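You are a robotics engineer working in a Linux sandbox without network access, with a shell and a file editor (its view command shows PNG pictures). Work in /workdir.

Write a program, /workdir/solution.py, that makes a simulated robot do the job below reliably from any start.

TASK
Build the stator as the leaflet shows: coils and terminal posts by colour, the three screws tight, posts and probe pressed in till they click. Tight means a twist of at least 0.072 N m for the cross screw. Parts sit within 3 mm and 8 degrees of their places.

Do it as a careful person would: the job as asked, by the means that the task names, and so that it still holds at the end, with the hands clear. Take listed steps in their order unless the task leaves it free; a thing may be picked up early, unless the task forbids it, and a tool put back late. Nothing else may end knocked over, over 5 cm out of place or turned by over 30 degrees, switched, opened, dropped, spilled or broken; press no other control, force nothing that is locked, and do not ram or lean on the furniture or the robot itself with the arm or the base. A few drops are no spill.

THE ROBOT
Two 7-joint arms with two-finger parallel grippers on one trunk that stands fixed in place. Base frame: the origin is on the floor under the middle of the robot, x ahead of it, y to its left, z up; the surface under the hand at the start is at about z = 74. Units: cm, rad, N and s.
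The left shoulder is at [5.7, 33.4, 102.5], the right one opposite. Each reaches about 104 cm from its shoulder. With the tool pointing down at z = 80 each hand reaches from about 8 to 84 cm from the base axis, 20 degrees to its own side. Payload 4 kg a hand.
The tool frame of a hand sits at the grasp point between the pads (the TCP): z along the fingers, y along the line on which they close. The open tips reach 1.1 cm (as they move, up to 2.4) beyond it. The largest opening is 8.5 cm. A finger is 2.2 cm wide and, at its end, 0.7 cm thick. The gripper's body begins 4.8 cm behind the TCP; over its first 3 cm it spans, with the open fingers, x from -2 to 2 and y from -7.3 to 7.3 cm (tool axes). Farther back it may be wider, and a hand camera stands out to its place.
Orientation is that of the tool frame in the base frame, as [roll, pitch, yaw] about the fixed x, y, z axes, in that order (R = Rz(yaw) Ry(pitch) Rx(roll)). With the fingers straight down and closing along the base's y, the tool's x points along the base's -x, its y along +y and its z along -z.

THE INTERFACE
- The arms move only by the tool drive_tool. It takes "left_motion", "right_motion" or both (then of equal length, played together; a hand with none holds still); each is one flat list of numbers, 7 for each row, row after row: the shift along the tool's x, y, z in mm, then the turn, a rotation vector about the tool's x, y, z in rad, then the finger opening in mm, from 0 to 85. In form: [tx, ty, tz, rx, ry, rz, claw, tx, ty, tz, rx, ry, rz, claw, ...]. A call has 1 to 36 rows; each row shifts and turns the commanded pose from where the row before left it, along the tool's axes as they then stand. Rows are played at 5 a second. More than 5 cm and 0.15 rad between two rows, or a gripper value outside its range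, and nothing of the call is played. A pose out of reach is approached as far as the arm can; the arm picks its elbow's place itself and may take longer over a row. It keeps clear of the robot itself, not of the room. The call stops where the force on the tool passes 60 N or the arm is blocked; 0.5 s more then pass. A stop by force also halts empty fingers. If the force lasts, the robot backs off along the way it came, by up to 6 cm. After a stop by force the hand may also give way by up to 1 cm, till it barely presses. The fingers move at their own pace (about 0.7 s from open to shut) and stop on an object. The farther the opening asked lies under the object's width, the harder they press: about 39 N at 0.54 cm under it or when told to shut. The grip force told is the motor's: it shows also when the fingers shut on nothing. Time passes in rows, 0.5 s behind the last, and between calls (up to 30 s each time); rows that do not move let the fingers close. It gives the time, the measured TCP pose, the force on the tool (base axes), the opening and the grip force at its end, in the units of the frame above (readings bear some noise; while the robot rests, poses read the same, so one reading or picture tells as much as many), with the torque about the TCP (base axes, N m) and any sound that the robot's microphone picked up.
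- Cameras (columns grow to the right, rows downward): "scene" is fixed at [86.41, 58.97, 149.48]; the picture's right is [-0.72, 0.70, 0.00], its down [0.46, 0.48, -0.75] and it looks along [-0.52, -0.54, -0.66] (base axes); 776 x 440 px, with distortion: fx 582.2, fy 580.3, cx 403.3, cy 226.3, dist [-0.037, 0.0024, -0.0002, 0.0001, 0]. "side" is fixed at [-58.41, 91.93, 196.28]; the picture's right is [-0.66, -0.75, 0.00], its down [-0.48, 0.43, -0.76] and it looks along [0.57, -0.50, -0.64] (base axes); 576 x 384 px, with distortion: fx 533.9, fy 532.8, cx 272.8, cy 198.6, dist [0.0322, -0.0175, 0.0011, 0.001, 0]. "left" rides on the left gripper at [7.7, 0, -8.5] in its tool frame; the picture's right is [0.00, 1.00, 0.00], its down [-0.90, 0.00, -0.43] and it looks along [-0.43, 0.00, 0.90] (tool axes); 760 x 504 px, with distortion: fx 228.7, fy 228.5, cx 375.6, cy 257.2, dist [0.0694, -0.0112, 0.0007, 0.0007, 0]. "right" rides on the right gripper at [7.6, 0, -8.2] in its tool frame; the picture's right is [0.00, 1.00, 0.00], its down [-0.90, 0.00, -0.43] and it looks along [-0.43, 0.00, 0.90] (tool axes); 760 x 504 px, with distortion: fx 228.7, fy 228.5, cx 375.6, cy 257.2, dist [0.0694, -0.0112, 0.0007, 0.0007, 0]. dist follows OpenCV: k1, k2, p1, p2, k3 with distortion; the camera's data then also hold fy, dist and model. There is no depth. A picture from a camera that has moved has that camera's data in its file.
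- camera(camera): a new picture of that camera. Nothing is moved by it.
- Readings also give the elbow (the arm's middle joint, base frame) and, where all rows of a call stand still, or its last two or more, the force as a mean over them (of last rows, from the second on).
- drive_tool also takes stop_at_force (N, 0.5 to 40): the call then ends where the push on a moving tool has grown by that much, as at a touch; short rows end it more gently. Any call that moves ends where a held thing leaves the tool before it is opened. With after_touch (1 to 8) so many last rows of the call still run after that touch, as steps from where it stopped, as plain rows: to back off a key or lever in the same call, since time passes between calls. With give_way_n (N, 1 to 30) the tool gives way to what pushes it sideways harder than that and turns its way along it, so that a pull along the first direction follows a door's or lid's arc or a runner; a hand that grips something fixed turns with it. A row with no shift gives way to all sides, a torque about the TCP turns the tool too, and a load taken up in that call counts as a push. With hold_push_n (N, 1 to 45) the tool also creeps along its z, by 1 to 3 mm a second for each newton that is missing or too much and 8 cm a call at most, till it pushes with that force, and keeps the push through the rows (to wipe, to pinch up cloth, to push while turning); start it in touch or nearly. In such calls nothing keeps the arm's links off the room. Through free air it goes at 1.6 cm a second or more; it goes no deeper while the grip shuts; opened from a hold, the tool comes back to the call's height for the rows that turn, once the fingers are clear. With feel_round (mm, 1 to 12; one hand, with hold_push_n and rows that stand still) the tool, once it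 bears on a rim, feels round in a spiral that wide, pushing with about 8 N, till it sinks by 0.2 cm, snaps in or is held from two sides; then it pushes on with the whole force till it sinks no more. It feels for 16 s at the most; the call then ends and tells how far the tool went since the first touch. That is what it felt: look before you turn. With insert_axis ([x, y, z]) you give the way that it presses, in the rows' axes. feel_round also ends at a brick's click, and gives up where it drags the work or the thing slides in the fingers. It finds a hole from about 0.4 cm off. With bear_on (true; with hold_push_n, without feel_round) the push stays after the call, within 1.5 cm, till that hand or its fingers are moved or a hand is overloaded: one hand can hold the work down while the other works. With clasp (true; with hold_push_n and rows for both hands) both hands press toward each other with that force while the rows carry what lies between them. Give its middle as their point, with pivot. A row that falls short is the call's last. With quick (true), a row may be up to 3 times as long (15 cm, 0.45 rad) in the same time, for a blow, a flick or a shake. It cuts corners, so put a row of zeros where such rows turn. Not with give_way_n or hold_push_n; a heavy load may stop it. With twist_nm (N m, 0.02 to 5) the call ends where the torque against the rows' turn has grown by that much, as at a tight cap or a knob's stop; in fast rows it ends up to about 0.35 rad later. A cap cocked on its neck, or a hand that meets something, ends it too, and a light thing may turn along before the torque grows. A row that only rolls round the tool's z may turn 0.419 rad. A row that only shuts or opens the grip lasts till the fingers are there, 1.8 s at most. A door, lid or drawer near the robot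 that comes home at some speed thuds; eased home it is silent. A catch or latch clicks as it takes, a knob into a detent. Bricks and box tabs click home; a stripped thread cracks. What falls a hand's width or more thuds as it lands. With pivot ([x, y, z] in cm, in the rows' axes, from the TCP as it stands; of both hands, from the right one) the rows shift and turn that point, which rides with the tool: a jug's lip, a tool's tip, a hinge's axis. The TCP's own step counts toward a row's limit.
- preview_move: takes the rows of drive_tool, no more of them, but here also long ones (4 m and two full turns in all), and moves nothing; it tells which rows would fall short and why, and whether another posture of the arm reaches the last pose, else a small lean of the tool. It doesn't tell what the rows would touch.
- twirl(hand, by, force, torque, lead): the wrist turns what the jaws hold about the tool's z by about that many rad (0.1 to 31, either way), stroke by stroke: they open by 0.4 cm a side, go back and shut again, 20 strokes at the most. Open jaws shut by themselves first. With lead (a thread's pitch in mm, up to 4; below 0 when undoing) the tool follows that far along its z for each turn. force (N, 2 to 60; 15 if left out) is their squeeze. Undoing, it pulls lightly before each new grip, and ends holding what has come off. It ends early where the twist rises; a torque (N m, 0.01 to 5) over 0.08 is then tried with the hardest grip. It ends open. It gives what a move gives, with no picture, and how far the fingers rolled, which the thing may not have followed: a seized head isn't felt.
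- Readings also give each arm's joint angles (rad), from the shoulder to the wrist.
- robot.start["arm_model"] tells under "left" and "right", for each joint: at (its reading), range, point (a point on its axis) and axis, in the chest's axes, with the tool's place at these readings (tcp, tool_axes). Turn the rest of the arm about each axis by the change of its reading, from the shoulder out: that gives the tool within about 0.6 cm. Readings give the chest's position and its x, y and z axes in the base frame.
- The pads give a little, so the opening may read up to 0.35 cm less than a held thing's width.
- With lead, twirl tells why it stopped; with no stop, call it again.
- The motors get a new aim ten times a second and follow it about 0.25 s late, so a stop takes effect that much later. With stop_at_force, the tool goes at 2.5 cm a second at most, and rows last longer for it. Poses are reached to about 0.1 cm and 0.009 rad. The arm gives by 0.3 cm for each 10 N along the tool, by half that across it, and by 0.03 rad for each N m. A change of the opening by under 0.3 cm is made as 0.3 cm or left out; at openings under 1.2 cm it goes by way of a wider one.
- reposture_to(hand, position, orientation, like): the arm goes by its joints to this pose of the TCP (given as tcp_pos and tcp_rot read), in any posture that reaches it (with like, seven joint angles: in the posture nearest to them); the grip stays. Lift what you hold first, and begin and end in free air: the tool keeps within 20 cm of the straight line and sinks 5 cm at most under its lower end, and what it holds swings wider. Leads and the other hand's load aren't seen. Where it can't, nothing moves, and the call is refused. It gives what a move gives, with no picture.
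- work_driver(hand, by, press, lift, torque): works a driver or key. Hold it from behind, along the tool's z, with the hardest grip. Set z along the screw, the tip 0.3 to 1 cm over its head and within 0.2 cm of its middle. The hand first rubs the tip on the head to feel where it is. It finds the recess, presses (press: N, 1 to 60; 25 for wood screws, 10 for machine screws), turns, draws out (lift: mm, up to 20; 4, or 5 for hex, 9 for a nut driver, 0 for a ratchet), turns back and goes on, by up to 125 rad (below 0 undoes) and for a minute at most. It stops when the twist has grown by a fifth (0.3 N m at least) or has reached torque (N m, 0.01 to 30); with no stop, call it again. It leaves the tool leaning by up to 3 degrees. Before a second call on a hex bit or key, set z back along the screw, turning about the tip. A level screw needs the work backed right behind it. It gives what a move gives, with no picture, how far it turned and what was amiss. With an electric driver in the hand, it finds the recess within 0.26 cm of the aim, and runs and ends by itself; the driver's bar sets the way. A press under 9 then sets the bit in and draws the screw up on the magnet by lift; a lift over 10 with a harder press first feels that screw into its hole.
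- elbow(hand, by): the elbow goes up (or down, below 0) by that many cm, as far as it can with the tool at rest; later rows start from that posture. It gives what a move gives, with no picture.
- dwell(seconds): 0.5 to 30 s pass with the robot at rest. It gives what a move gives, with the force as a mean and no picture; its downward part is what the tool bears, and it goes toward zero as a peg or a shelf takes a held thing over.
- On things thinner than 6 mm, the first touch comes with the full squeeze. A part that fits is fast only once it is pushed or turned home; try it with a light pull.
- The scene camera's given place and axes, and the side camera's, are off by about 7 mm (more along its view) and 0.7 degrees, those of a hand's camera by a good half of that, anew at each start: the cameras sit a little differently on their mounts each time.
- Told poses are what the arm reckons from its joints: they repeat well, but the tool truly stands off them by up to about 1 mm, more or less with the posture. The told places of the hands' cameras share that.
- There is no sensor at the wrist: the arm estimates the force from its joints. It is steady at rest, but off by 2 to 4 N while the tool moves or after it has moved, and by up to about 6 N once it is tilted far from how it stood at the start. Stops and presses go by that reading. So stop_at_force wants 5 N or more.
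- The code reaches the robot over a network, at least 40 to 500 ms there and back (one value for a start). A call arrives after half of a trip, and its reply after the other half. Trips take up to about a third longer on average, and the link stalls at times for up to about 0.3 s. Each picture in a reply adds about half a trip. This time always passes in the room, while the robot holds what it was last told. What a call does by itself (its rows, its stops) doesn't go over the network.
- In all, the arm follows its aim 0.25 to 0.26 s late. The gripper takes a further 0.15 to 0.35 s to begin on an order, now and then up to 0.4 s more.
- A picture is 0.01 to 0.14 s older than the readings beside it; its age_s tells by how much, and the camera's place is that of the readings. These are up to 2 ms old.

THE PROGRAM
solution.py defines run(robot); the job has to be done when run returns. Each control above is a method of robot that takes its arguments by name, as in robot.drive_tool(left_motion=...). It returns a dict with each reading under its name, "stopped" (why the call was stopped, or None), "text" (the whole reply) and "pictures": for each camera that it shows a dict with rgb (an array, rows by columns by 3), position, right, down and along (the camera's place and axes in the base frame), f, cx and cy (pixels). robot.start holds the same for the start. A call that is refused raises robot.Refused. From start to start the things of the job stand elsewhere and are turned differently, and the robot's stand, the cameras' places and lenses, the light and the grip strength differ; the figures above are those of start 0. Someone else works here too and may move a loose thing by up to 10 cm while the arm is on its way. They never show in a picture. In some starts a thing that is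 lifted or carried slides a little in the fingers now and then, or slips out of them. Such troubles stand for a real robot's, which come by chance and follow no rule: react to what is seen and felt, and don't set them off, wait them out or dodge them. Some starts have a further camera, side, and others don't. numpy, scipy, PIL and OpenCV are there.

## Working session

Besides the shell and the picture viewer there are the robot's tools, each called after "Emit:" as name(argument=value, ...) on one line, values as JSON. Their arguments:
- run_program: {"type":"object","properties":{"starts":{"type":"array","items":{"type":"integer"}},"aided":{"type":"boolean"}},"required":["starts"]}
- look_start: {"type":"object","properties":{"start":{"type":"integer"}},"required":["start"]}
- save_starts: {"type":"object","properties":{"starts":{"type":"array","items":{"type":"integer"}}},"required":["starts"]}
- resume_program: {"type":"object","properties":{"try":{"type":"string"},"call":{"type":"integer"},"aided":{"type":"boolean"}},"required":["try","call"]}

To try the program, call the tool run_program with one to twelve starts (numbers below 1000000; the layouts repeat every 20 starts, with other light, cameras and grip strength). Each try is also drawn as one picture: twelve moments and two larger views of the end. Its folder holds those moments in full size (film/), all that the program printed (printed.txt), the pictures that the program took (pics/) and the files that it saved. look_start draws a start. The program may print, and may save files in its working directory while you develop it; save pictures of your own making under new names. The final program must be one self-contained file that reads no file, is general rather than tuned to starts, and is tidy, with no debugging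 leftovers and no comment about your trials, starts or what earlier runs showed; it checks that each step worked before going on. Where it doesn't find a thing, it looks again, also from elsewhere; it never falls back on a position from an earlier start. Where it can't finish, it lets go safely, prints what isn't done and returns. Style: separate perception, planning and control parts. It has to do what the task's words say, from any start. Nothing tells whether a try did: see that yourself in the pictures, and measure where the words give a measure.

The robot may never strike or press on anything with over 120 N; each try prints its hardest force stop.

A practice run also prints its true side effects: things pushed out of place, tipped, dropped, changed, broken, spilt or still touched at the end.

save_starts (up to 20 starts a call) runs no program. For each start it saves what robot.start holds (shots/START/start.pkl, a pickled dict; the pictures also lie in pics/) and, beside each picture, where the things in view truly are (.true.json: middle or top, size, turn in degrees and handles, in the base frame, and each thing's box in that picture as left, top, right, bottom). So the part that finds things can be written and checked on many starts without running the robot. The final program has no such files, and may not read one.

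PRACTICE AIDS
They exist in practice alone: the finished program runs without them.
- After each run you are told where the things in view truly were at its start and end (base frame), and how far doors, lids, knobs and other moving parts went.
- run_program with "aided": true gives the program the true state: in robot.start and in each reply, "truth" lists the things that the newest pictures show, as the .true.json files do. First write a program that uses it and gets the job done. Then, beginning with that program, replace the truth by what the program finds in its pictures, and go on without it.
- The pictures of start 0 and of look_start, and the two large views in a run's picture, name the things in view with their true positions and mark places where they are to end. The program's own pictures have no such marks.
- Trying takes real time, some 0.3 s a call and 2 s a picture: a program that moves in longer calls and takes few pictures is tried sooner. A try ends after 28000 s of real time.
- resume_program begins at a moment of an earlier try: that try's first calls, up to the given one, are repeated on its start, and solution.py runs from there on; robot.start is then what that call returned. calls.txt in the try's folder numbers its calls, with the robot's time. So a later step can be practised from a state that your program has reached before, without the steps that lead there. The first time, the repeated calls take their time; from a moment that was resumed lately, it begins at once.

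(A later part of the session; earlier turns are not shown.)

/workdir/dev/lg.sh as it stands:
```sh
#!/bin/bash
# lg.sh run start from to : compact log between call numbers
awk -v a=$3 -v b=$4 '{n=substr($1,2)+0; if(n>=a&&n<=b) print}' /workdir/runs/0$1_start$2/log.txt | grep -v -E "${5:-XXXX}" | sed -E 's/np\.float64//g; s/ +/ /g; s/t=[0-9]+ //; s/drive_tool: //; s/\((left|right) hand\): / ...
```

Emit:
run_program(starts=[78,79,80,81,82,83,84,85,86,87,88,89])

```text
start 78: the program ran to its end; ended at 2445 s after 731 calls; force stops 1, the hardest at 60 N; side effects: none; picture: runs/056_start78/film.png
truly, at the start (base frame, cm): stator housing middle [57.5, -9.9, 77.3], turned 175.0 degrees; red stator coil middle [43.2, -4.3, 77.1], turned 62.0 degrees; yellow stator coil middle [67.4, 14.2, 77.1], turned 33.0 degrees; blue stator coil middle [54.9, 28.0, 77.1], turned -65.0 degrees; red stator coil middle [57.5, 19.5, 77.1], turned -134.0 degrees; yellow stator coil middle [63.5, 3.6, 77.1], turned -67.0 degrees; blue stator coil middle [43.0, 5.3, 77.1], turned -28.0 degrees; connection ring middle [38.0, -29.9, 74.9], turned -71.0 degrees; cross screw middle [70.8, -13.9, 74.3], turned -48.0 degrees; cross screw middle [58.1, -32.4, 74.3], turned -112.0 degrees; cross screw middle [69.2, -29.1, 74.3], turned -39.0 degrees; red terminal post middle [73.2, -45.5, 74.7], turned 41.0 degrees; yellow terminal post middle [71.5, -50.5, 74.7], turned -109.0 degrees; blue terminal post middle [57.4, -37.0, 74.7], turned -163.0 degrees; temperature probe middle [67.2, -58.9, 74.7], turned -89.0 degrees; cross screwdriver middle [46.4, -46.2, 75.5], turned -8.0 degrees
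truly, at the end (base frame, cm): stator housing middle [57.5, -9.9, 77.3], turned 175.0 degrees; red stator coil middle [60.8, -10.1, 78.4], turned -5.0 degrees; yellow stator coil middle [59.4, -7.2, 78.4], turned 56.0 degrees; blue stator coil middle [58.9, -12.8, 78.4], turned -66.0 degrees; red stator coil middle [54.3, -9.6, 78.4], turned 175.0 degrees; yellow stator coil middle [55.7, -12.5, 78.4], turned -124.0 degrees; blue stator coil middle [56.2, -6.9, 78.4], turned 115.0 degrees; connection ring middle [57.6, -9.0, 81.5], turned 175.0 degrees; cross screw middle [58.0, -3.8, 80.7], turned -111.0 degrees; cross screw middle [62.2, -13.8, 80.7], turned 59.0 degrees; red terminal post middle [61.5, -8.0, 83.2], turned -84.0 degrees; yellow terminal post middle [53.9, -7.3, 83.2], turned -151.0 degrees; blue terminal post middle [57.1, -14.2, 83.2], turned -135.0 degrees; temperature probe middle [51.2, -9.3, 79.8], turned -80.0 degrees; cross screwdriver middle [47.5, -46.2, 75.5], turned -8.0 degrees
screw 2: the hands find no place to meet
The stator is built.

start 79: the program ran to its end; ended at 2405 s after 737 calls; force stops 1, the hardest at 60 N; side effects: none; picture: runs/056_start79/film.png
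truly, at the start (base frame, cm): stator housing middle [62.7, 6.9, 77.3], turned -101.0 degrees; red stator coil middle [43.9, 12.2, 77.1], turned -130.0 degrees; yellow stator coil middle [66.0, 23.2, 77.1], turned 44.0 degrees; blue stator coil middle [53.9, 28.6, 77.1], turned 21.0 degrees; red stator coil middle [55.8, 37.9, 77.1], turned -9.0 degrees; yellow stator coil middle [54.0, 18.9, 77.1], turned -105.0 degrees; blue stator coil middle [45.4, 27.6, 77.1], turned 109.0 degrees; connection ring middle [44.0, -17.3, 74.9], turned 69.0 degrees; cross screw middle [52.4, -4.5, 74.3], turned -5.0 degrees; cross screw middle [57.3, -12.2, 74.3], turned -172.0 degrees; cross screw middle [70.6, -11.7, 74.3], turned 72.0 degrees; red terminal post middle [76.0, -14.9, 74.7], turned 173.0 degrees; yellow terminal post middle [81.0, -22.2, 74.7], turned -74.0 degrees; blue terminal post middle [67.8, -20.0, 74.7], turned -87.0 degrees; temperature probe middle [68.3, -36.3, 74.7], turned -51.0 degrees; leaflet middle [85.0, 12.0, 87.3], turned -86.0 degrees
truly, at the end (base frame, cm): stator housing middle [62.7, 6.9, 77.3], turned -101.0 degrees; red stator coil middle [62.1, 3.8, 78.4], turned -100.0 degrees; yellow stator coil middle [60.3, 9.0, 78.4], turned 138.0 degrees; blue stator coil middle [59.6, 5.9, 78.4], turned -160.0 degrees; red stator coil middle [63.3, 10.1, 78.4], turned 80.0 degrees; yellow stator coil middle [65.2, 4.8, 78.4], turned -41.0 degrees; blue stator coil middle [65.7, 8.0, 78.4], turned 19.0 degrees; connection ring middle [61.8, 7.1, 81.5], turned -100.0 degrees; cross screw middle [67.0, 11.2, 80.7], turned 13.0 degrees; cross screw middle [56.7, 8.0, 80.7], turned -87.0 degrees; cross screw middle [65.2, 1.4, 80.7], turned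 168.0 degrees; red terminal post middle [61.2, 11.1, 83.2], turned -113.0 degrees; yellow terminal post middle [59.9, 3.6, 83.2], turned -137.0 degrees; blue terminal post middle [67.0, 6.2, 83.2], turned -114.0 degrees; temperature probe middle [61.5, 0.7, 79.8], turned 155.0 degrees; cross screwdriver middle [46.2, -35.4, 75.5], turned 18.0 degrees
red coils: the red coil has got away
blue coils: the blue coil has got away
screw 2: the screw has got away
The stator is built.

start 80: the program ran to its end; ended at 2066 s after 659 calls; force stops 0; side effects: none; picture: runs/056_start80/film.png
truly, at the start (base frame, cm): stator housing middle [41.1, 1.2, 77.3], turned -26.0 degrees; red stator coil middle [33.6, 17.3, 77.1], turned 15.0 degrees; yellow stator coil middle [57.7, 25.6, 77.1], turned -81.0 degrees; blue stator coil middle [33.5, 44.4, 77.1], turned 132.0 degrees; red stator coil middle [48.4, 30.8, 77.1], turned 9.0 degrees; yellow stator coil middle [42.5, 20.5, 77.1], turned -7.0 degrees; blue stator coil middle [33.8, 27.3, 77.1], turned 22.0 degrees; connection ring middle [32.1, -24.6, 74.9], turned -97.0 degrees; cross screw middle [39.9, -12.3, 74.3], turned 153.0 degrees; cross screw middle [61.2, -3.8, 74.3], turned -24.0 degrees; cross screw middle [59.2, -7.5, 74.4], turned 104.0 degrees; red terminal post middle [53.0, -31.6, 76.1], turned -90.0 degrees; yellow terminal post middle [53.0, -35.2, 76.1], turned -90.0 degrees; blue terminal post middle [56.1, -16.5, 74.7], turned 87.0 degrees; temperature probe middle [57.9, -25.8, 74.7], turned 16.0 degrees; leaflet middle [77.1, -10.8, 87.3], turned -82.0 degrees
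truly, at the end (base frame, cm): stator housing middle [41.0, 1.3, 77.3], turned -27.0 degrees; red stator coil middle [38.1, 2.8, 78.4], turned 153.0 degrees; yellow stator coil middle [43.7, 3.1, 78.4], turned 33.0 degrees; blue stator coil middle [40.8, 4.6, 78.4], turned 93.0 degrees; red stator coil middle [43.9, -0.1, 78.4], turned -29.0 degrees; yellow stator coil middle [38.2, -0.4, 78.4], turned -146.0 degrees; blue stator coil middle [41.2, -1.9, 78.4], turned -87.0 degrees; connection ring middle [40.5, 0.5, 81.5], turned -27.0 degrees; cross screw middle [47.1, 2.2, 80.7], turned -2.0 degrees; cross screw middle [38.3, -4.1, 80.7], turned 166.0 degrees; red terminal post middle [36.5, 1.0, 83.2], turned -59.0 degrees; yellow terminal post middle [43.3, -2.4, 83.2], turned -41.0 degrees; blue terminal post middle [42.9, 5.2, 83.2], turned 13.0 degrees; temperature probe middle [46.7, -1.5, 79.8], turned -113.0 degrees; cross screwdriver middle [36.6, -41.0, 75.5], turned -18.0 degrees
The stator is built.

start 81: the program ran to its end; ended at 2618 s after 897 calls; force stops 0; side effects: none; picture: runs/056_start81/film.png
truly, at the start (base frame, cm): stator housing middle [57.5, 10.5, 77.3], turned 82.0 degrees; red stator coil middle [37.7, 19.1, 77.1], turned 167.0 degrees; yellow stator coil middle [67.7, 33.3, 77.1], turned -82.0 degrees; blue stator coil middle [39.4, 36.8, 77.1], turned 17.0 degrees; red stator coil middle [65.8, 40.9, 77.1], turned 110.0 degrees; yellow stator coil middle [56.0, 25.1, 77.1], turned -18.0 degrees; blue stator coil middle [51.1, 31.7, 77.1], turned 61.0 degrees; connection ring middle [41.8, -8.2, 74.9], turned 16.0 degrees; cross screw middle [57.1, -10.6, 74.4], turned -111.0 degrees;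 cross screw middle [57.5, -17.2, 74.3], turned -54.0 degrees; cross screw middle [69.6, -24.9, 74.3], turned 50.0 degrees; red terminal post middle [63.0, -30.2, 76.1], turned -139.0 degrees; yellow terminal post middle [75.5, -25.0, 74.7], turned 152.0 degrees; blue terminal post middle [68.0, -31.6, 74.7], turned 118.0 degrees; temperature probe middle [55.2, -36.3, 74.7], turned 60.0 degrees; cross screwdriver middle [47.8, -27.3, 75.5], turned -1.0 degrees
truly, at the end (base frame, cm): stator housing middle [57.5, 10.5, 77.3], turned 82.0 degrees; red stator coil middle [57.0, 7.3, 78.4], turned -100.0 degrees; yellow stator coil middle [60.0, 8.5, 78.4], turned -40.0 degrees; blue stator coil middle [54.4, 9.4, 78.4], turned -157.0 degrees; red stator coil middle [57.9, 13.7, 78.4], turned 82.0 degrees; yellow stator coil middle [54.9, 12.6, 78.4], turned 142.0 degrees; blue stator coil middle [60.4, 11.7, 78.4], turned 21.0 degrees; connection ring middle [58.3, 10.3, 81.5], turned 82.0 degrees; cross screw middle [54.7, 15.9, 80.7], turned -73.0 degrees; cross screw middle [63.5, 9.7, 81.2], turned -120.0 degrees; cross screw middle [53.3, 6.0, 81.2], turned -78.0 degrees; red terminal post middle [63.0, -30.2, 76.1], turned -139.0 degrees; yellow terminal post middle [75.5, -25.0, 74.7], turned 152.0 degrees; blue terminal post middle [68.0, -31.6, 74.7], turned 118.0 degrees; temperature probe middle [55.2, -36.3, 74.7], turned 60.0 degrees
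blue coils: the blue coil has got away
tightening screw 2: the left arm finds no way
tightening screw 2: the handover failed
tightening screw 2: the screwdriver has got away
tightening screw 2: the screwdriver couldn't be picked up
tightening screw 2: the screwdriver couldn't be picked up
tightening screw 2: no screwdriver is to be had
Not done: tightening screw 2, tightening screw 3, laying the screwdriver down, blue post, red post, yellow post, probe, putting the screwdriver back

start 82: the program ran to its end; ended at 2752 s after 844 calls; force stops 0; side effects: none; picture: runs/056_start82/film.png
truly, at the start (base frame, cm): stator housing middle [58.1, 13.2, 77.3], turned 52.0 degrees; red stator coil middle [34.9, 8.4, 77.1], turned 18.0 degrees; yellow stator coil middle [55.1, 31.2, 77.1], turned 124.0 degrees; blue stator coil middle [33.1, 26.6, 77.1], turned -19.0 degrees; red stator coil middle [50.7, 39.2, 77.1], turned -38.0 degrees; yellow stator coil middle [43.4, 26.2, 77.1], turned 154.0 degrees; blue stator coil middle [32.5, 37.1, 77.1], turned -10.0 degrees; connection ring middle [43.0, -15.0, 74.9], turned 8.0 degrees; cross screw middle [63.8, 0.3, 74.3], turned 172.0 degrees; cross screw middle [52.7, -0.6, 74.3], turned 13.0 degrees; cross screw middle [67.6, -11.4, 74.3], turned 71.0 degrees; red terminal post middle [68.8, -16.9, 74.7], turned -3.0 degrees; yellow terminal post middle [52.9, -14.7, 74.7], turned 159.0 degrees; blue terminal post middle [62.9, -16.7, 74.7], turned 149.0 degrees; temperature probe middle [69.3, -27.8, 74.7], turned -88.0 degrees; lobe rotor middle [57.0, -78.0, 79.1], turned 0.0 degrees
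truly, at the end (base frame, cm): stator housing middle [58.1, 13.2, 77.3], turned 52.0 degrees; red stator coil middle [60.1, 15.7, 78.4], turned 53.0 degrees; yellow stator coil middle [56.9, 16.2, 78.4], turned 112.0 degrees; blue stator coil middle [61.3, 12.7, 78.4], turned -8.0 degrees; red stator coil middle [56.1, 10.6, 78.4], turned -128.0 degrees; yellow stator coil middle [59.4, 10.2, 78.4], turned -67.0 degrees; blue stator coil middle [54.9, 13.6, 78.4], turned 172.0 degrees; connection ring middle [58.8, 12.6, 81.5], turned 52.0 degrees; cross screw middle [52.2, 11.4, 80.7], turned 126.0 degrees; cross screw middle [62.9, 9.5, 80.7], turned -110.0 degrees; cross screw middle [58.3, 19.3, 80.7], turned -93.0 degrees; red terminal post middle [57.5, 8.8, 83.2], turned -54.0 degrees; yellow terminal post middle [62.1, 14.8, 83.2], turned 7.0 degrees; blue terminal post middle [54.6, 15.8, 83.2], turned -69.0 degrees; temperature probe middle [61.9, 18.2, 79.8], turned -32.0 degrees; cross screwdriver middle [41.8, -30.2, 75.5], turned 19.0 degrees
tightening screw 2: the screw doesn't get tight
The stator is built.

start 83: the program ran to its end; ended at 2236 s after 828 calls; force stops 0; side effects: none; picture: runs/056_start83/film.png
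truly, at the start (base frame, cm): stator housing middle [42.0, -9.0, 77.3], turned -144.0 degrees; red stator coil middle [37.7, 6.1, 77.1], turned -89.0 degrees; yellow stator coil middle [51.1, 12.2, 77.1], turned 91.0 degrees; blue stator coil middle [39.3, 29.1, 77.1], turned 16.0 degrees; red stator coil middle [53.0, 37.7, 77.1], turned -47.0 degrees; yellow stator coil middle [61.9, -0.8, 77.1], turned 97.0 degrees; blue stator coil middle [39.4, 14.3, 77.1], turned -110.0 degrees; connection ring middle [39.8, -28.0, 74.9], turned 166.0 degrees; cross screw middle [61.6, -9.0, 74.3], turned 47.0 degrees; cross screw middle [66.2, -25.1, 74.3], turned 9.0 degrees; cross screw middle [70.3, -25.1, 74.4], turned -124.0 degrees; red terminal post middle [78.3, -25.3, 74.7], turned -142.0 degrees; yellow terminal post middle [60.7, -46.0, 74.7], turned -52.0 degrees; blue terminal post middle [71.1, -19.9, 74.7], turned -54.0 degrees; temperature probe middle [52.5, -56.9, 74.7], turned -120.0 degrees; cross screwdriver middle [43.1, -42.0, 75.5], turned 5.0 degrees
truly, at the end (base frame, cm): stator housing middle [42.0, -8.9, 77.3], turned -144.0 degrees; red stator coil middle [39.4, -10.7, 78.4], turned -143.0 degrees; yellow stator coil middle [41.7, -5.7, 78.4], turned 97.0 degrees; blue stator coil middle [45.0, -10.2, 78.4], turned -23.0 degrees; red stator coil middle [44.6, -7.0, 78.4], turned 37.0 degrees; yellow stator coil middle [42.3, -12.1, 78.4], turned -84.0 degrees; blue stator coil middle [39.0, -7.6, 78.4], turned 157.0 degrees; connection ring middle [41.5, -8.2, 81.5], turned -144.0 degrees; cross screw middle [40.1, -14.7, 80.7], turned -13.0 degrees; cross screw middle [48.1, -8.7, 80.7], turned -158.0 degrees; cross screw middle [38.4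, -4.0, 80.7], turned -161.0 degrees; red terminal post middle [43.7, -4.8, 83.2], turned -146.0 degrees; yellow terminal post middle [37.6, -9.3, 83.2], turned -131.0 degrees; blue terminal post middle [44.6, -12.4, 83.2], turned -70.0 degrees; temperature probe middle [36.9, -12.6, 79.8], turned -67.0 degrees; cross screwdriver middle [43.9, -42.0, 74.8], turned 4.0 degrees
red coils: the red coil has got away
screw 1: the screw has got away
screw 3: the screw has got away
tightening screw 1: the screwdriver has got away
tightening screw 1: the screwdriver has got away
blue post: the blue post has got away
The stator is built.

start 84: the program ran to its end; ended at 1966 s after 624 calls; force stops 0; side effects: none; picture: runs/056_start84/film.png
truly, at the start (base frame, cm): stator housing middle [34.0, 9.3, 77.3], turned 179.0 degrees; red stator coil middle [38.5, 28.3, 77.1], turned 100.0 degrees; yellow stator coil middle [52.5, 20.2, 77.1], turned 53.0 degrees; blue stator coil middle [34.3, 35.7, 77.1], turned 140.0 degrees; red stator coil middle [49.4, 34.7, 77.1], turned -53.0 degrees; yellow stator coil middle [50.7, 12.4, 77.1], turned -73.0 degrees; blue stator coil middle [27.9, 23.2, 77.1], turned 156.0 degrees; connection ring middle [31.3, -20.8, 74.9], turned 10.0 degrees; cross screw middle [45.9, 0.4, 74.3], turned 18.0 degrees; cross screw middle [48.8, 1.4, 74.3], turned -111.0 degrees; cross screw middle [53.1, -23.3, 74.3], turned -134.0 degrees; red terminal post middle [59.8, -24.3, 74.7], turned -73.0 degrees; yellow terminal post middle [41.5, -22.1, 74.7], turned -96.0 degrees; blue terminal post middle [59.2, -19.2, 74.7], turned -87.0 degrees; temperature probe middle [61.2, -34.0, 74.7], turned -58.0 degrees;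 cross screwdriver middle [32.7, -31.8, 75.5], turned -2.0 degrees
truly, at the end (base frame, cm): stator housing middle [34.0, 9.3, 77.3], turned 179.0 degrees; red stator coil middle [37.3, 9.2, 78.4], turned -1.0 degrees; yellow stator coil middle [35.7, 12.0, 78.4], turned 58.0 degrees; blue stator coil middle [32.5, 12.1, 78.4], turned 119.0 degrees; red stator coil middle [30.8, 9.3, 78.4], turned 177.0 degrees; yellow stator coil middle [32.4, 6.5, 78.4], turned -122.0 degrees; blue stator coil middle [35.6, 6.5, 78.4], turned -61.0 degrees; connection ring middle [34.1, 10.1, 81.5], turned 179.0 degrees; cross screw middle [34.2, 15.4, 80.7], turned 35.0 degrees; cross screw middle [38.9, 5.7, 80.7], turned -62.0 degrees; cross screw middle [28.9, 5.9, 80.7], turned -107.0 degrees; red terminal post middle [37.9, 11.4, 83.2], turned -92.0 degrees; yellow terminal post middle [30.3, 11.5, 83.2], turned 90.0 degrees; blue terminal post middle [34.0, 4.8, 83.2], turned -95.0 degrees; temperature probe middle [27.7, 9.4, 79.8], turned -46.0 degrees; cross screwdriver middle [32.6, -31.0, 75.5], turned -2.0 degrees
The stator is built.

start 85: the program ran to its end; ended at 1967 s after 670 calls; force stops 0; side effects: none; picture: runs/056_start85/film.png
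truly, at the start (base frame, cm): stator housing middle [56.9, 2.3, 77.3], turned 29.0 degrees; red stator coil middle [57.0, 19.0, 77.1], turned -44.0 degrees; yellow stator coil middle [49.6, 25.1, 77.1], turned -163.0 degrees; blue stator coil middle [48.6, 48.9, 77.1], turned -6.0 degrees; red stator coil middle [55.1, 31.8, 77.1], turned -13.0 degrees; yellow stator coil middle [74.1, 16.4, 77.1], turned 114.0 degrees; blue stator coil middle [51.0, 38.3, 77.1], turned 108.0 degrees; connection ring middle [52.5, -18.8, 74.9], turned 10.0 degrees; cross screw middle [70.1, 3.5, 74.3], turned -8.0 degrees; cross screw middle [70.8, -5.4, 74.3], turned 178.0 degrees; cross screw middle [81.4, -17.2, 74.4], turned 174.0 degrees; red terminal post middle [82.5, -21.8, 74.7], turned 19.0 degrees; yellow terminal post middle [74.5, -26.4, 74.7], turned 104.0 degrees; blue terminal post middle [62.5, -17.6, 74.7], turned 35.0 degrees; temperature probe middle [83.0, -32.3, 74.7], turned -19.0 degrees; cross screwdriver middle [52.2, -34.7, 75.5], turned 1.0 degrees
truly, at the end (base frame, cm): stator housing middle [56.9, 2.4, 77.3], turned 29.0 degrees; red stator coil middle [54.1, 0.8, 78.4], turned -151.0 degrees; yellow stator coil middle [56.9, -0.9, 78.4], turned -91.0 degrees; blue stator coil middle [59.7, 0.7, 78.4], turned -31.0 degrees; red stator coil middle [59.8, 3.9, 78.4], turned 31.0 degrees; yellow stator coil middle [57.0, 5.6, 78.4], turned 89.0 degrees; blue stator coil middle [54.1, 4.0, 78.4], turned 149.0 degrees; connection ring middle [57.4, 1.6, 81.5], turned 29.0 degrees; cross screw middle [50.9, 3.0, 80.7], turned 161.0 degrees; cross screw middle [59.6, 7.9, 80.7], turned -119.0 degrees; cross screw middle [59.9, -2.9, 80.7], turned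 98.0 degrees; red terminal post middle [54.7, -1.4, 83.2], turned -94.0 degrees; yellow terminal post middle [61.3, 2.4, 83.2], turned -133.0 degrees; blue terminal post middle [54.8, 6.2, 83.2], turned -58.0 degrees; temperature probe middle [62.4, 5.5, 79.8], turned -85.0 degrees; cross screwdriver middle [53.3, -34.5, 75.5], turned 0.0 degrees
The stator is built.

start 86: the program ran to its end; ended at 2140 s after 699 calls; force stops 0; side effects: none; picture: runs/056_start86/film.png
truly, at the start (base frame, cm): stator housing middle [68.7, 7.7, 77.3], turned -114.0 degrees; red stator coil middle [45.2, 15.4, 77.1], turned -122.0 degrees; yellow stator coil middle [68.7, 31.9, 77.1], turned 3.0 degrees; blue stator coil middle [48.0, 27.1, 77.1], turned -102.0 degrees; red stator coil middle [59.5, 33.2, 77.1], turned 26.0 degrees; yellow stator coil middle [54.2, 23.7, 77.1], turned 89.0 degrees; blue stator coil middle [55.1, 17.6, 77.1], turned 171.0 degrees; connection ring middle [50.4, -12.8, 74.9], turned 39.0 degrees; cross screw middle [71.4, -6.9, 74.3], turned -52.0 degrees; cross screw middle [73.9, -10.0, 74.4], turned 29.0 degrees; cross screw middle [68.0, -19.4, 75.4], turned -90.0 degrees; red terminal post middle [76.5, -27.1, 74.7], turned -163.0 degrees; yellow terminal post middle [83.2, -35.9, 74.7], turned 13.0 degrees; blue terminal post middle [77.3, -13.9, 74.7], turned -3.0 degrees; temperature probe middle [76.9, -32.6, 74.7], turned 25.0 degrees; cross screwdriver middle [53.9, -33.2, 75.5], turned -30.0 degrees
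truly, at the end (base frame, cm): stator housing middle [68.7, 7.7, 77.3], turned -114.0 degrees; red stator coil middle [67.4, 4.7, 78.4], turned -115.0 degrees; yellow stator coil middle [66.8, 10.3, 78.4], turned 126.0 degrees; blue stator coil middle [71.9, 8.1, 78.4], turned 6.0 degrees; red stator coil middle [70.0, 10.6, 78.4], turned 66.0 degrees; yellow stator coil middle [70.6, 5.0, 78.4], turned -53.0 degrees; blue stator coil middle [65.4, 7.3, 78.4], turned -175.0 degrees; connection ring middle [67.8, 8.0, 81.5], turned -114.0 degrees; cross screw middle [69.9, 1.7, 80.7], turned 120.0 degrees; cross screw middle [73.9, 10.8, 80.7], turned -104.0 degrees; cross screw middle [63.1, 10.2, 80.7], turned -105.0 degrees; red terminal post middle [68.2, 12.0, 83.2], turned -117.0 degrees; yellow terminal post middle [65.1, 5.1, 83.2], turned -95.0 degrees; blue terminal post middle [72.6, 5.8, 83.2], turned -72.0 degrees; temperature probe middle [66.1, 1.9, 79.8], turned 146.0 degrees; cross screwdriver middle [54.8, -33.1, 75.5], turned -31.0 degrees
The stator is built.

start 87: the program ran to its end; ended at 2209 s after 780 calls; force stops 0; side effects: none; picture: runs/056_start87/film.png
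truly, at the start (base frame, cm): stator housing middle [52.0, 8.3, 77.3], turned -110.0 degrees; red stator coil middle [45.4, 24.1, 77.1], turned -95.0 degrees; yellow stator coil middle [54.5, 32.0, 77.1], turned -86.0 degrees; blue stator coil middle [34.2, 39.7, 77.1], turned -45.0 degrees; red stator coil middle [56.0, 38.6, 77.1], turned 12.0 degrees; yellow stator coil middle [58.2, 21.8, 77.1], turned 103.0 degrees; blue stator coil middle [38.6, 31.6, 77.1], turned 120.0 degrees; connection ring middle [42.6, -15.2, 74.9], turned 166.0 degrees; cross screw middle [60.3, -6.2, 74.3], turned -101.0 degrees; cross screw middle [53.0, -9.0, 74.3], turned 144.0 degrees; cross screw middle [61.9, -20.9, 74.3], turned 12.0 degrees; red terminal post middle [54.2, -26.3, 74.7], turned 165.0 degrees; yellow terminal post middle [73.3, -28.6, 74.7], turned -1.0 degrees; blue terminal post middle [67.6, -23.3, 74.7], turned 110.0 degrees; temperature probe middle [70.2, -34.0, 74.7], turned 89.0 degrees; leaflet middle [79.2, 12.8, 87.3], turned -105.0 degrees
truly, at the end (base frame, cm): stator housing middle [52.0, 8.3, 77.3], turned -110.0 degrees; red stator coil middle [50.9, 5.4, 78.4], turned -110.0 degrees; yellow stator coil middle [54.2, 5.9, 78.4], turned -51.0 degrees; blue stator coil middle [55.3, 8.9, 78.4], turned 10.0 degrees; red stator coil middle [53.3, 11.4, 78.4], turned 70.0 degrees; yellow stator coil middle [50.0, 10.9, 78.4], turned 129.0 degrees; blue stator coil middle [48.9, 7.8, 78.4], turned -172.0 degrees; connection ring middle [51.2, 8.7, 81.5], turned -111.0 degrees; cross screw middle [46.3, 10.5, 80.7], turned 54.0 degrees; cross screw middle [57.1, 11.8, 80.7], turned -8.0 degrees; cross screw middle [53.6, 2.5, 80.7], turned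 -73.0 degrees; red terminal post middle [51.3, 12.7, 83.2], turned -7.0 degrees; yellow terminal post middle [48.6, 5.6, 83.2], turned -50.0 degrees; blue terminal post middle [56.2, 6.8, 83.2], turned -94.0 degrees; temperature probe middle [49.8, 2.5, 79.8], turned -35.0 degrees; cross screwdriver middle [47.8, -34.1, 75.5], turned -18.0 degrees
ring: the ring has got away
tightening screw 2: the screwdriver doesn't sit straight in the hand
The stator is built.

start 88: the program ran to its end; ended at 2403 s after 786 calls; force stops 1, the hardest at 60 N; side effects: none; picture: runs/056_start88/film.png
truly, at the start (base frame, cm): stator housing middle [42.6, 3.6, 77.3], turned 180.0 degrees; red stator coil middle [33.2, 16.4, 77.1], turned 84.0 degrees; yellow stator coil middle [41.6, 28.2, 77.1], turned 142.0 degrees; blue stator coil middle [28.3, 41.5, 77.1], turned -83.0 degrees; red stator coil middle [39.4, 35.1, 77.1], turned -66.0 degrees; yellow stator coil middle [42.0, 20.0, 77.1], turned 167.0 degrees; blue stator coil middle [32.1, 31.2, 77.1], turned 165.0 degrees; connection ring middle [35.3, -16.6, 74.9], turned 81.0 degrees; cross screw middle [60.7, -16.7, 74.3], turned -131.0 degrees; cross screw middle [53.8, -4.2, 74.3], turned -2.0 degrees; cross screw middle [44.9, -14.2, 74.3], turned -70.0 degrees; red terminal post middle [67.2, -27.5, 74.7], turned -93.0 degrees; yellow terminal post middle [48.5, -30.9, 74.7], turned -95.0 degrees; blue terminal post middle [58.9, -23.3, 74.7], turned 21.0 degrees; temperature probe middle [56.2, -44.9, 74.7], turned 16.0 degrees; leaflet middle [70.7, 11.0, 87.3], turned -101.0 degrees
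truly, at the end (base frame, cm): stator housing middle [42.6, 3.7, 77.3], turned 180.0 degrees; red stator coil middle [45.8, 3.6, 78.4], turned 1.0 degrees; yellow stator coil middle [44.3, 6.5, 78.4], turned 62.0 degrees; blue stator coil middle [44.2, 0.8, 78.4], turned -60.0 degrees; red stator coil middle [39.5, 3.7, 78.4], turned 179.0 degrees; yellow stator coil middle [41.0, 0.8, 78.4], turned -120.0 degrees; blue stator coil middle [41.1, 6.5, 78.4], turned 121.0 degrees; connection ring middle [42.6, 4.6, 81.5], turned -180.0 degrees; red terminal post middle [46.4, 5.9, 83.2], turned -105.0 degrees; yellow terminal post middle [38.8, 5.9, 83.2], turned -119.0 degrees; blue terminal post middle [42.6, -0.7, 83.2], turned -61.0 degrees; temperature probe middle [36.3, 3.7, 79.8], turned -74.0 degrees; cross screwdriver middle [36.4, -29.5, 75.5], turned 6.0 degrees
tightening screw 3: the screwdriver doesn't sit straight in the hand
The stator is built.

start 89: the program ran to its end; ended at 1887 s after 656 calls; force stops 0; side effects: none; picture: runs/056_start89/film.png
truly, at the start (base frame, cm): stator housing middle [41.6, 5.4, 77.3], turned -152.0 degrees; red stator coil middle [28.9, 19.9, 77.1], turned -28.0 degrees; yellow stator coil middle [49.6, 26.5, 77.1], turned 104.0 degrees; blue stator coil middle [38.9, 37.9, 77.1], turned 179.0 degrees; red stator coil middle [57.4, 28.6, 77.1], turned -81.0 degrees; yellow stator coil middle [47.0, 19.3, 77.1], turned -147.0 degrees; blue stator coil middle [35.7, 31.0, 77.1], turned -33.0 degrees; connection ring middle [33.8, -13.1, 74.9], turned -83.0 degrees; cross screw middle [67.4, -10.3, 74.3], turned 26.0 degrees; cross screw middle [59.6, -6.6, 74.3], turned -75.0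 degrees; cross screw middle [56.4, -18.2, 74.3], turned 37.0 degrees; red terminal post middle [66.5, -32.5, 74.7], turned 23.0 degrees; yellow terminal post middle [66.4, -14.6, 74.7], turned -123.0 degrees; blue terminal post middle [73.1, -10.7, 74.7], turned 127.0 degrees; temperature probe middle [39.8, -38.3, 74.7], turned -129.0 degrees; leaflet middle [72.4, 15.8, 87.3], turned -91.0 degrees
truly, at the end (base frame, cm): stator housing middle [41.6, 5.4, 77.3], turned -152.0 degrees; red stator coil middle [44.5, 6.9, 78.4], turned 29.0 degrees; yellow stator coil middle [41.6, 8.6, 78.4], turned 87.0 degrees; blue stator coil middle [38.9, 7.1, 78.4], turned 148.0 degrees; red stator coil middle [38.8, 3.9, 78.4], turned -152.0 degrees; yellow stator coil middle [41.5, 2.1, 78.4], turned -92.0 degrees; blue stator coil middle [44.3, 3.7, 78.4], turned -31.0 degrees; connection ring middle [41.2, 6.2, 81.5], turned -152.0 degrees; cross screw middle [47.6, 4.6, 80.7], turned -75.0 degrees; cross screw middle [38.8, 0.0, 80.7], turned -105.0 degrees; cross screw middle [38.7, 10.8, 80.7], turned 17.0 degrees; red terminal post middle [44.0, 9.1, 83.2], turned -78.0 degrees; yellow terminal post middle [37.2, 5.5, 83.2], turned -34.0 degrees; blue terminal post middle [43.7, 1.5, 83.2], turned -84.0 degrees; temperature probe middle [36.0, 2.5, 79.8], turned -77.0 degrees; cross screwdriver middle [35.9, -27.5, 75.5], turned -22.0 degrees
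The stator is built.
```

```bash
cd /workdir; grep -n "SETBACK" runs/056_start81/log.txt | cut -c1-150; for s in 78 79 88; do grep -B3 -A1 "60 N" runs/056_start$s/log.txt | sed -E 's/ +/ /g' | cut -c1-260; echo; done
```

```text
51:[159 t=375 v30] SETBACK blue coils the blue coil has got away
142:[417 t=1134 v55] SETBACK tightening screw 2 the left arm finds no way
145:[429 t=1163 v55] SETBACK in recovery the handover failed
148:[441 t=1193 v55] SETBACK in recovery the handover failed
156:[472 t=1271 v58] SETBACK tightening screw 2 the handover failed
167:[519 t=1371 v62] SETBACK tightening screw 2 the screwdriver has got away
205:[623 t=1716 v100] SETBACK tightening screw 2 the screwdriver couldn't be picked up
255:[754 t=2139 v150] SETBACK tightening screw 2 the screwdriver couldn't be picked up
312:[893 t=2606 v207] SETBACK tightening screw 2 no screwdriver is to be had
[702 t=2369 v79] drive_tool: stopped in row 20 (left hand): the force on the tool changed by as much as was asked | 
[702 t=2369 v79] head at probe 0.86 [ 1. -2.1 1.5] 0.71
[703 t=2373 v79] pushed 20 [51.22 -9.48 85.55] [ 0. -0.9 19.3]
[704 t=2374 v79] drive_tool: stopped in row 3 (left hand): the force on the tool passed its limit at 60 N (the readings are from after the stop) | heard: snap
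[704 t=2374 v79] pushed 28 [51.12 -9.41 84.9 ] [ 0.4 -1.7 0.7]

[729 t=2383 v87] drive_tool: stopped in row 17 (left hand): the force on the tool changed by as much as was asked | 
[729 t=2383 v87] head at probe 0.88 [ 0.6 -0.4 0.8] 0.71
[730 t=2386 v87] pushed 20 [61.64 0.66 85.47] [-1.2 1. 18.7]
[731 t=2388 v87] drive_tool: stopped in row 5 (left hand): the force on the tool passed its limit at 60 N (the readings are from after the stop) | heard: snap
[731 t=2388 v87] pushed 28 [61.49 0.71 84.81] [ 0.2 -0.2 0.1]

[264 t=588 v39] CHECKPOINT next: screw 3
[268 t=597 v40] pick screw right [ 60.95 -16.76 74.38] 0.84 [0.48 0.03 0.42 1.11] 0
[273 t=607 v40] drive_tool: stopped in row 10 (right hand): the force on the tool changed by as much as was asked | 
[274 t=609 v40] drive_tool: stopped in row 2 (right hand): the force on the tool passed its limit at 60 N (the readings are from after the stop) | 
[274 t=609 v40] gripped False -0.09 0.0 [-1.2 -1.4 -1.3]
```

View /workdir/runs/056_start81/film.png

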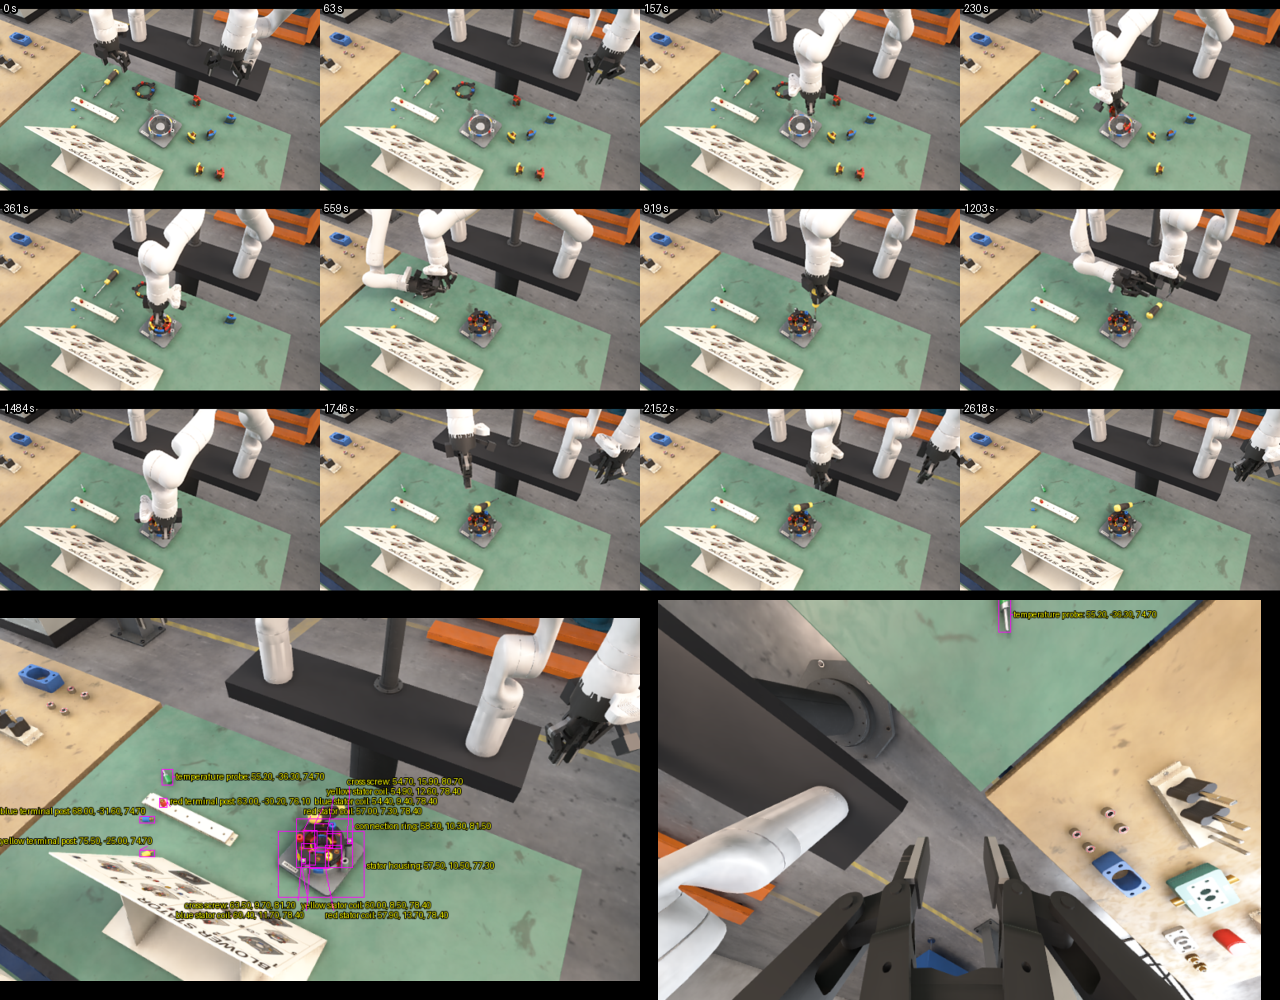

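```bash
cd /workdir; W=230 dev/lg.sh 56 81 385 560 "changed by as much" | head -60; awk '$1>=400 && $1<=445' runs/056_start81/hops.txt
```

```text
[389 v51] bit -0.35 1.0 [ 0.19 -0.11 15.87] 2.88
[392 v52] housing [57.35 10.54 73.99] [-0.03 -0.02]
[395 v52] aim [54.66 16.03 82.58] lean 0.1 [ 0.38 0.54 0.07 1.33 -0.04 1.27 -1.35]
[396 v52] work_driver: None | turned: 13.701
[397 v52] work_driver: the twist has grown | turned: 2.374
[398 v52] work_driver: the twist has grown | turned: 0.087
[399 v52] CHECKPOINT next: tightening screw 2
[407 v53] bit -0.32 1.0 [ 0.69 -0.02 15.53] 2.96
[410 v54] housing [57.41 10.52 74. ] [-0.03 -0.02]
[414 v55] housing [57.39 10.53 74.01] [-0.03 -0.02]
[417 v55] SETBACK tightening screw 2 the left arm finds no way
[429 v55] SETBACK in recovery the handover failed
[441 v55] SETBACK in recovery the handover failed
[449 v56] searched screwdriver [40. 28. 74.] [(array([36.95, 21.49, 75.17]), (0.74))]
[457 v58] pick screwdriver right [36.95 21.47 75.13] 0.75 [0.05 0. 2.72 0.05] 0
[462 v58] gripped True -0.03 2.84 [0.7 2.4 3.7]
[472 v58] SETBACK tightening screw 2 the handover failed
[480 v58] put down 0.95 [48.08 -6.93 76.12]
[485 v59] searched screwdriver [ 54. -14. 74.] [(array([48.26, -6.87, 75.16]), (0.88))]
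[491 v61] pick screwdriver right [48.27 -6.87 75.12] 0.85 [0.04 0. 2.72 0.12] 0
[498 v61] gripped True -0.0 2.88 [1.2 2.7 3.4]
[508 v61] taker gap 2.92 False [-1.2 0.8 -0.2] [-0.6 2.1 1. ]
[518 v62] bit 0.1 0.99 [-0.35 -0.14 16.2 ] 2.92
[519 v62] LOST in reposture_to screwdriver [43.57 13.31 94.65] [2.16, 4.12] | stopped the held thing left the tool; the commanded pose is now the measured one | heard: thud
[519 v62] SETBACK tightening screw 2 the screwdriver has got away
[522 v63] searched screwdriver [40. 14. 74.] [(array([46.22, 7.98, 76.38]), (0.61))]
[529 v65] NOT THERE screwdriver [46.22 7.98 76.38]
[532 v66] searched screwdriver [54. 14. 74.] [(array([43.94, 8.07, 76.4 ]), (0.58))]
[535 v67] pick screwdriver right [49.18 7.72 75.21] 0.54 [5.59 0.26 2.72 0.05] 0
[538 v68] NOT THERE screwdriver [49.18 7.72 75.21]
[541 v69] searched screwdriver [54. 0. 74.] [(array([45.32, 9.93, 76.38]), (0.64))]
[545 v70] NOT THERE screwdriver [45.32 9.93 76.38]
[547 v71] searched screwdriver [40. 0. 74.] [(array([46.8 , 10.31, 75.21]), (0.63))]
[550 v72] NOT THERE screwdriver [46.8 10.31 75.21]
[552 v73] searched screwdriver [40. 28. 74.] []
[556 v74] searched screwdriver [54. 28. 74.] []
[558 v75] searched screwdriver [68. 14. 74.] []
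400 2.6 0.16 0.05 screwdriver [52.48 18.91 99.97]
401 1.6 0.28 0.02 screwdriver [47.87 25.2  92.89]
408 4.0 0.25 0.01 screwdriver [ 47.93  17.26 100.23]
409 2.1 0.38 0.02 screwdriver [ 53.5    6.72 100.35]
417 2.4 0.24 0.03 screwdriver [46.99 -4.79 94.54]
419 3.5 0.56 0.0 screwdriver [39.4  10.69 99.44]
420 4.2 1.12 0.06 screwdriver [ 44.08  22.03 102.34]
425 7.0 2.0 0.03 None [43.99 15.99 90.79]
431 7.0 1.98 0.07 None [ 34.04 -47.02 105.02]
437 7.1 2.0 0.04 None [43.99 15.99 90.73]
```

```bash
cd /workdir/dev; cat t44.py; OMP_NUM_THREADS=1 python t44.py 56 81 57.5 10.5 83 14 62 63 64 66 70 75
```

```text
from lib import *
# t44.py run_start x y z radius views...
d=glob.glob(f'/workdir/runs/0{sys.argv[1]}_start{sys.argv[2]}')[0]; p=np.array(list(map(float,sys.argv[3:6]))); R=float(sys.argv[6]); ims=[]
for k in map(int,sys.argv[7:]):
    v=saved_view(d,k); uv=v.project(p); r=R*229/np.linalg.norm(p-v.eye)
    ims.append(overlay(v,[p[None]],330,window=(*(uv-r),*(uv+r))))
mont(ims,min(len(ims),5),'/workdir/tmp/m.png')
```

View /workdir/tmp/m.png

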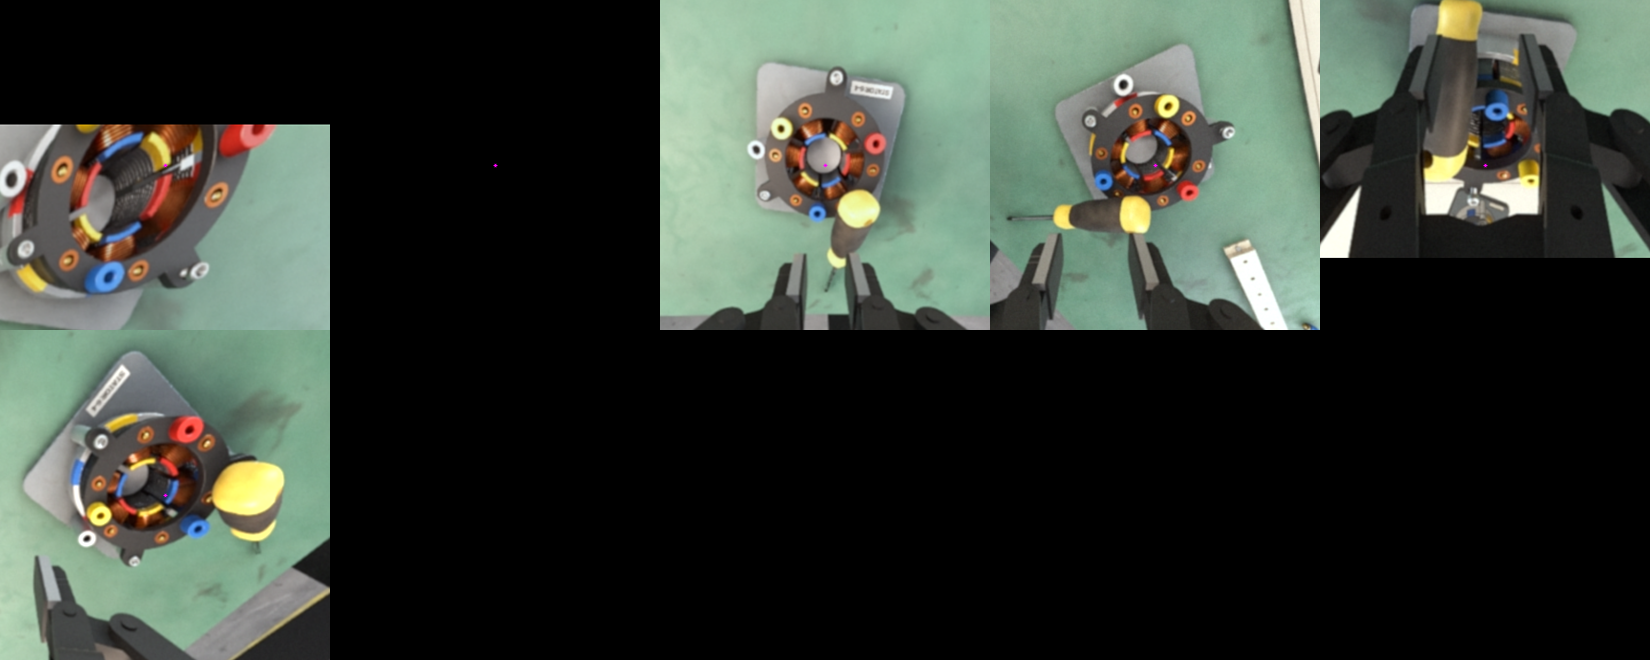

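```bash
cd /workdir; W=230 dev/lg.sh 56 81 405 445 | head -40; sed -n '407,420p' runs/056_start81/calls.txt | tr '\n' ';'; grep -n "DRIVER = " -A6 src/10_common.py; grep -n "class Peg" -A32 src/10_common.py
```

```text
[405 v52] stopped in row 17 the force on the tool changed by as much as was asked | 
[407 v53] bit -0.32 1.0 [ 0.69 -0.02 15.53] 2.96
[410 v54] housing [57.41 10.52 74. ] [-0.03 -0.02]
[411 v54] stopped in row 2 the force on the tool changed by as much as was asked | 
[414 v55] housing [57.39 10.53 74.01] [-0.03 -0.02]
[415 v55] stopped in row 2 the force on the tool changed by as much as was asked | 
[417 v55] SETBACK tightening screw 2 the left arm finds no way
[427 v55] stopped in row 8 the force on the tool changed by as much as was asked | 
[427 v55] HANDOVER FAILED stopped in row 8 the force on the tool changed by as much as was asked; the commanded pose now lies on the row's line, as far along as the tool got 4.08
[429 v55] SETBACK in recovery the handover failed
[439 v55] stopped in row 7 the force on the tool changed by as much as was asked | 
[439 v55] HANDOVER FAILED stopped in row 7 the force on the tool changed by as much as was asked; the commanded pose now lies on the row's line, as far along as the tool got 4.08
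[441 v55] SETBACK in recovery the handover failed
[443 v55] stopped in row 20 the force on the tool changed by as much as was asked | 
407 1118.3 s camera;408 1122.0 s reposture_to;409 1124.1 s reposture_to;410 1124.4 s camera;411 1126.0 s drive_tool;412 1127.2 s drive_tool;413 1128.3 s drive_tool;414 1128.6 s camera;415 1130.2 s drive_tool;416 1131.4 s drive_tool;417 1133.8 s reposture_to;418 1135.2 s drive_tool;419 1138.7 s reposture_to;420 1142.9 s reposture_to;240:DRIVER = Peg("screwdriver", ((0, 1.5, 0.27, "dark"), (1.5, 10.2, 0.27, "steel"), (10.2, 12.7, 1.33, "yellow"),
241-                             (12.7, 14.5, 1.36, "dark"), (14.5, 18.85, 1.62, "dark"), (18.85, 20.4, 1.68, "yellow")),
242-             12.3, 13.8, 1.17, rad(3.3))
243-
244-
245-class Setback(Exception):
246-    """A step didn't work; it may be tried again."""
204:class Peg:
205-    """A turned part. Its frame has the origin at the tip and z towards the head.
206-
207-    A section is (from, to, radius, material). Waist is where a hand grips it crosswise, and neck is
208-    how far the fingertips reach down when a hand takes it by the head. It lies with its middle
209-    at a height above the bench, and tilted by lean.
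210-    """
211-    name: str
212-    sections: tuple
213-    waist: float
214-    neck: float
215-    height: float = 0.7
216-    lean: float = 0.0
217-
218-    @property
219-    def length(self):
220-        return self.sections[-1][1]
221-
222-    @property
223-    def radius(self):
224-        return max(section[2] for section in self.sections)
225-
226-    @property
227-    def middle(self):
228-        return np.array([0.0, 0.0, self.length / 2])
229-
230-    def width(self, first, last):
231-        """The greatest diameter between two heights."""
232-        return 2 * max(radius for low, high, radius, _ in self.sections if low < last and high > first)
233-
234-
235-SCREW = Peg("screw", ((0, 1.6, 0.21, "steel"), (1.6, 2.0, 0.43, "steel")), -0.05, 1.4, 0.335, rad(9))
236-PROBE = Peg("probe", ((0, 2.4, 0.28, "steel"), (2.4, 3.0, 0.7, "steel"), (3.0, 5.4, 0.62, "green")), 1.05, 4.4)
```

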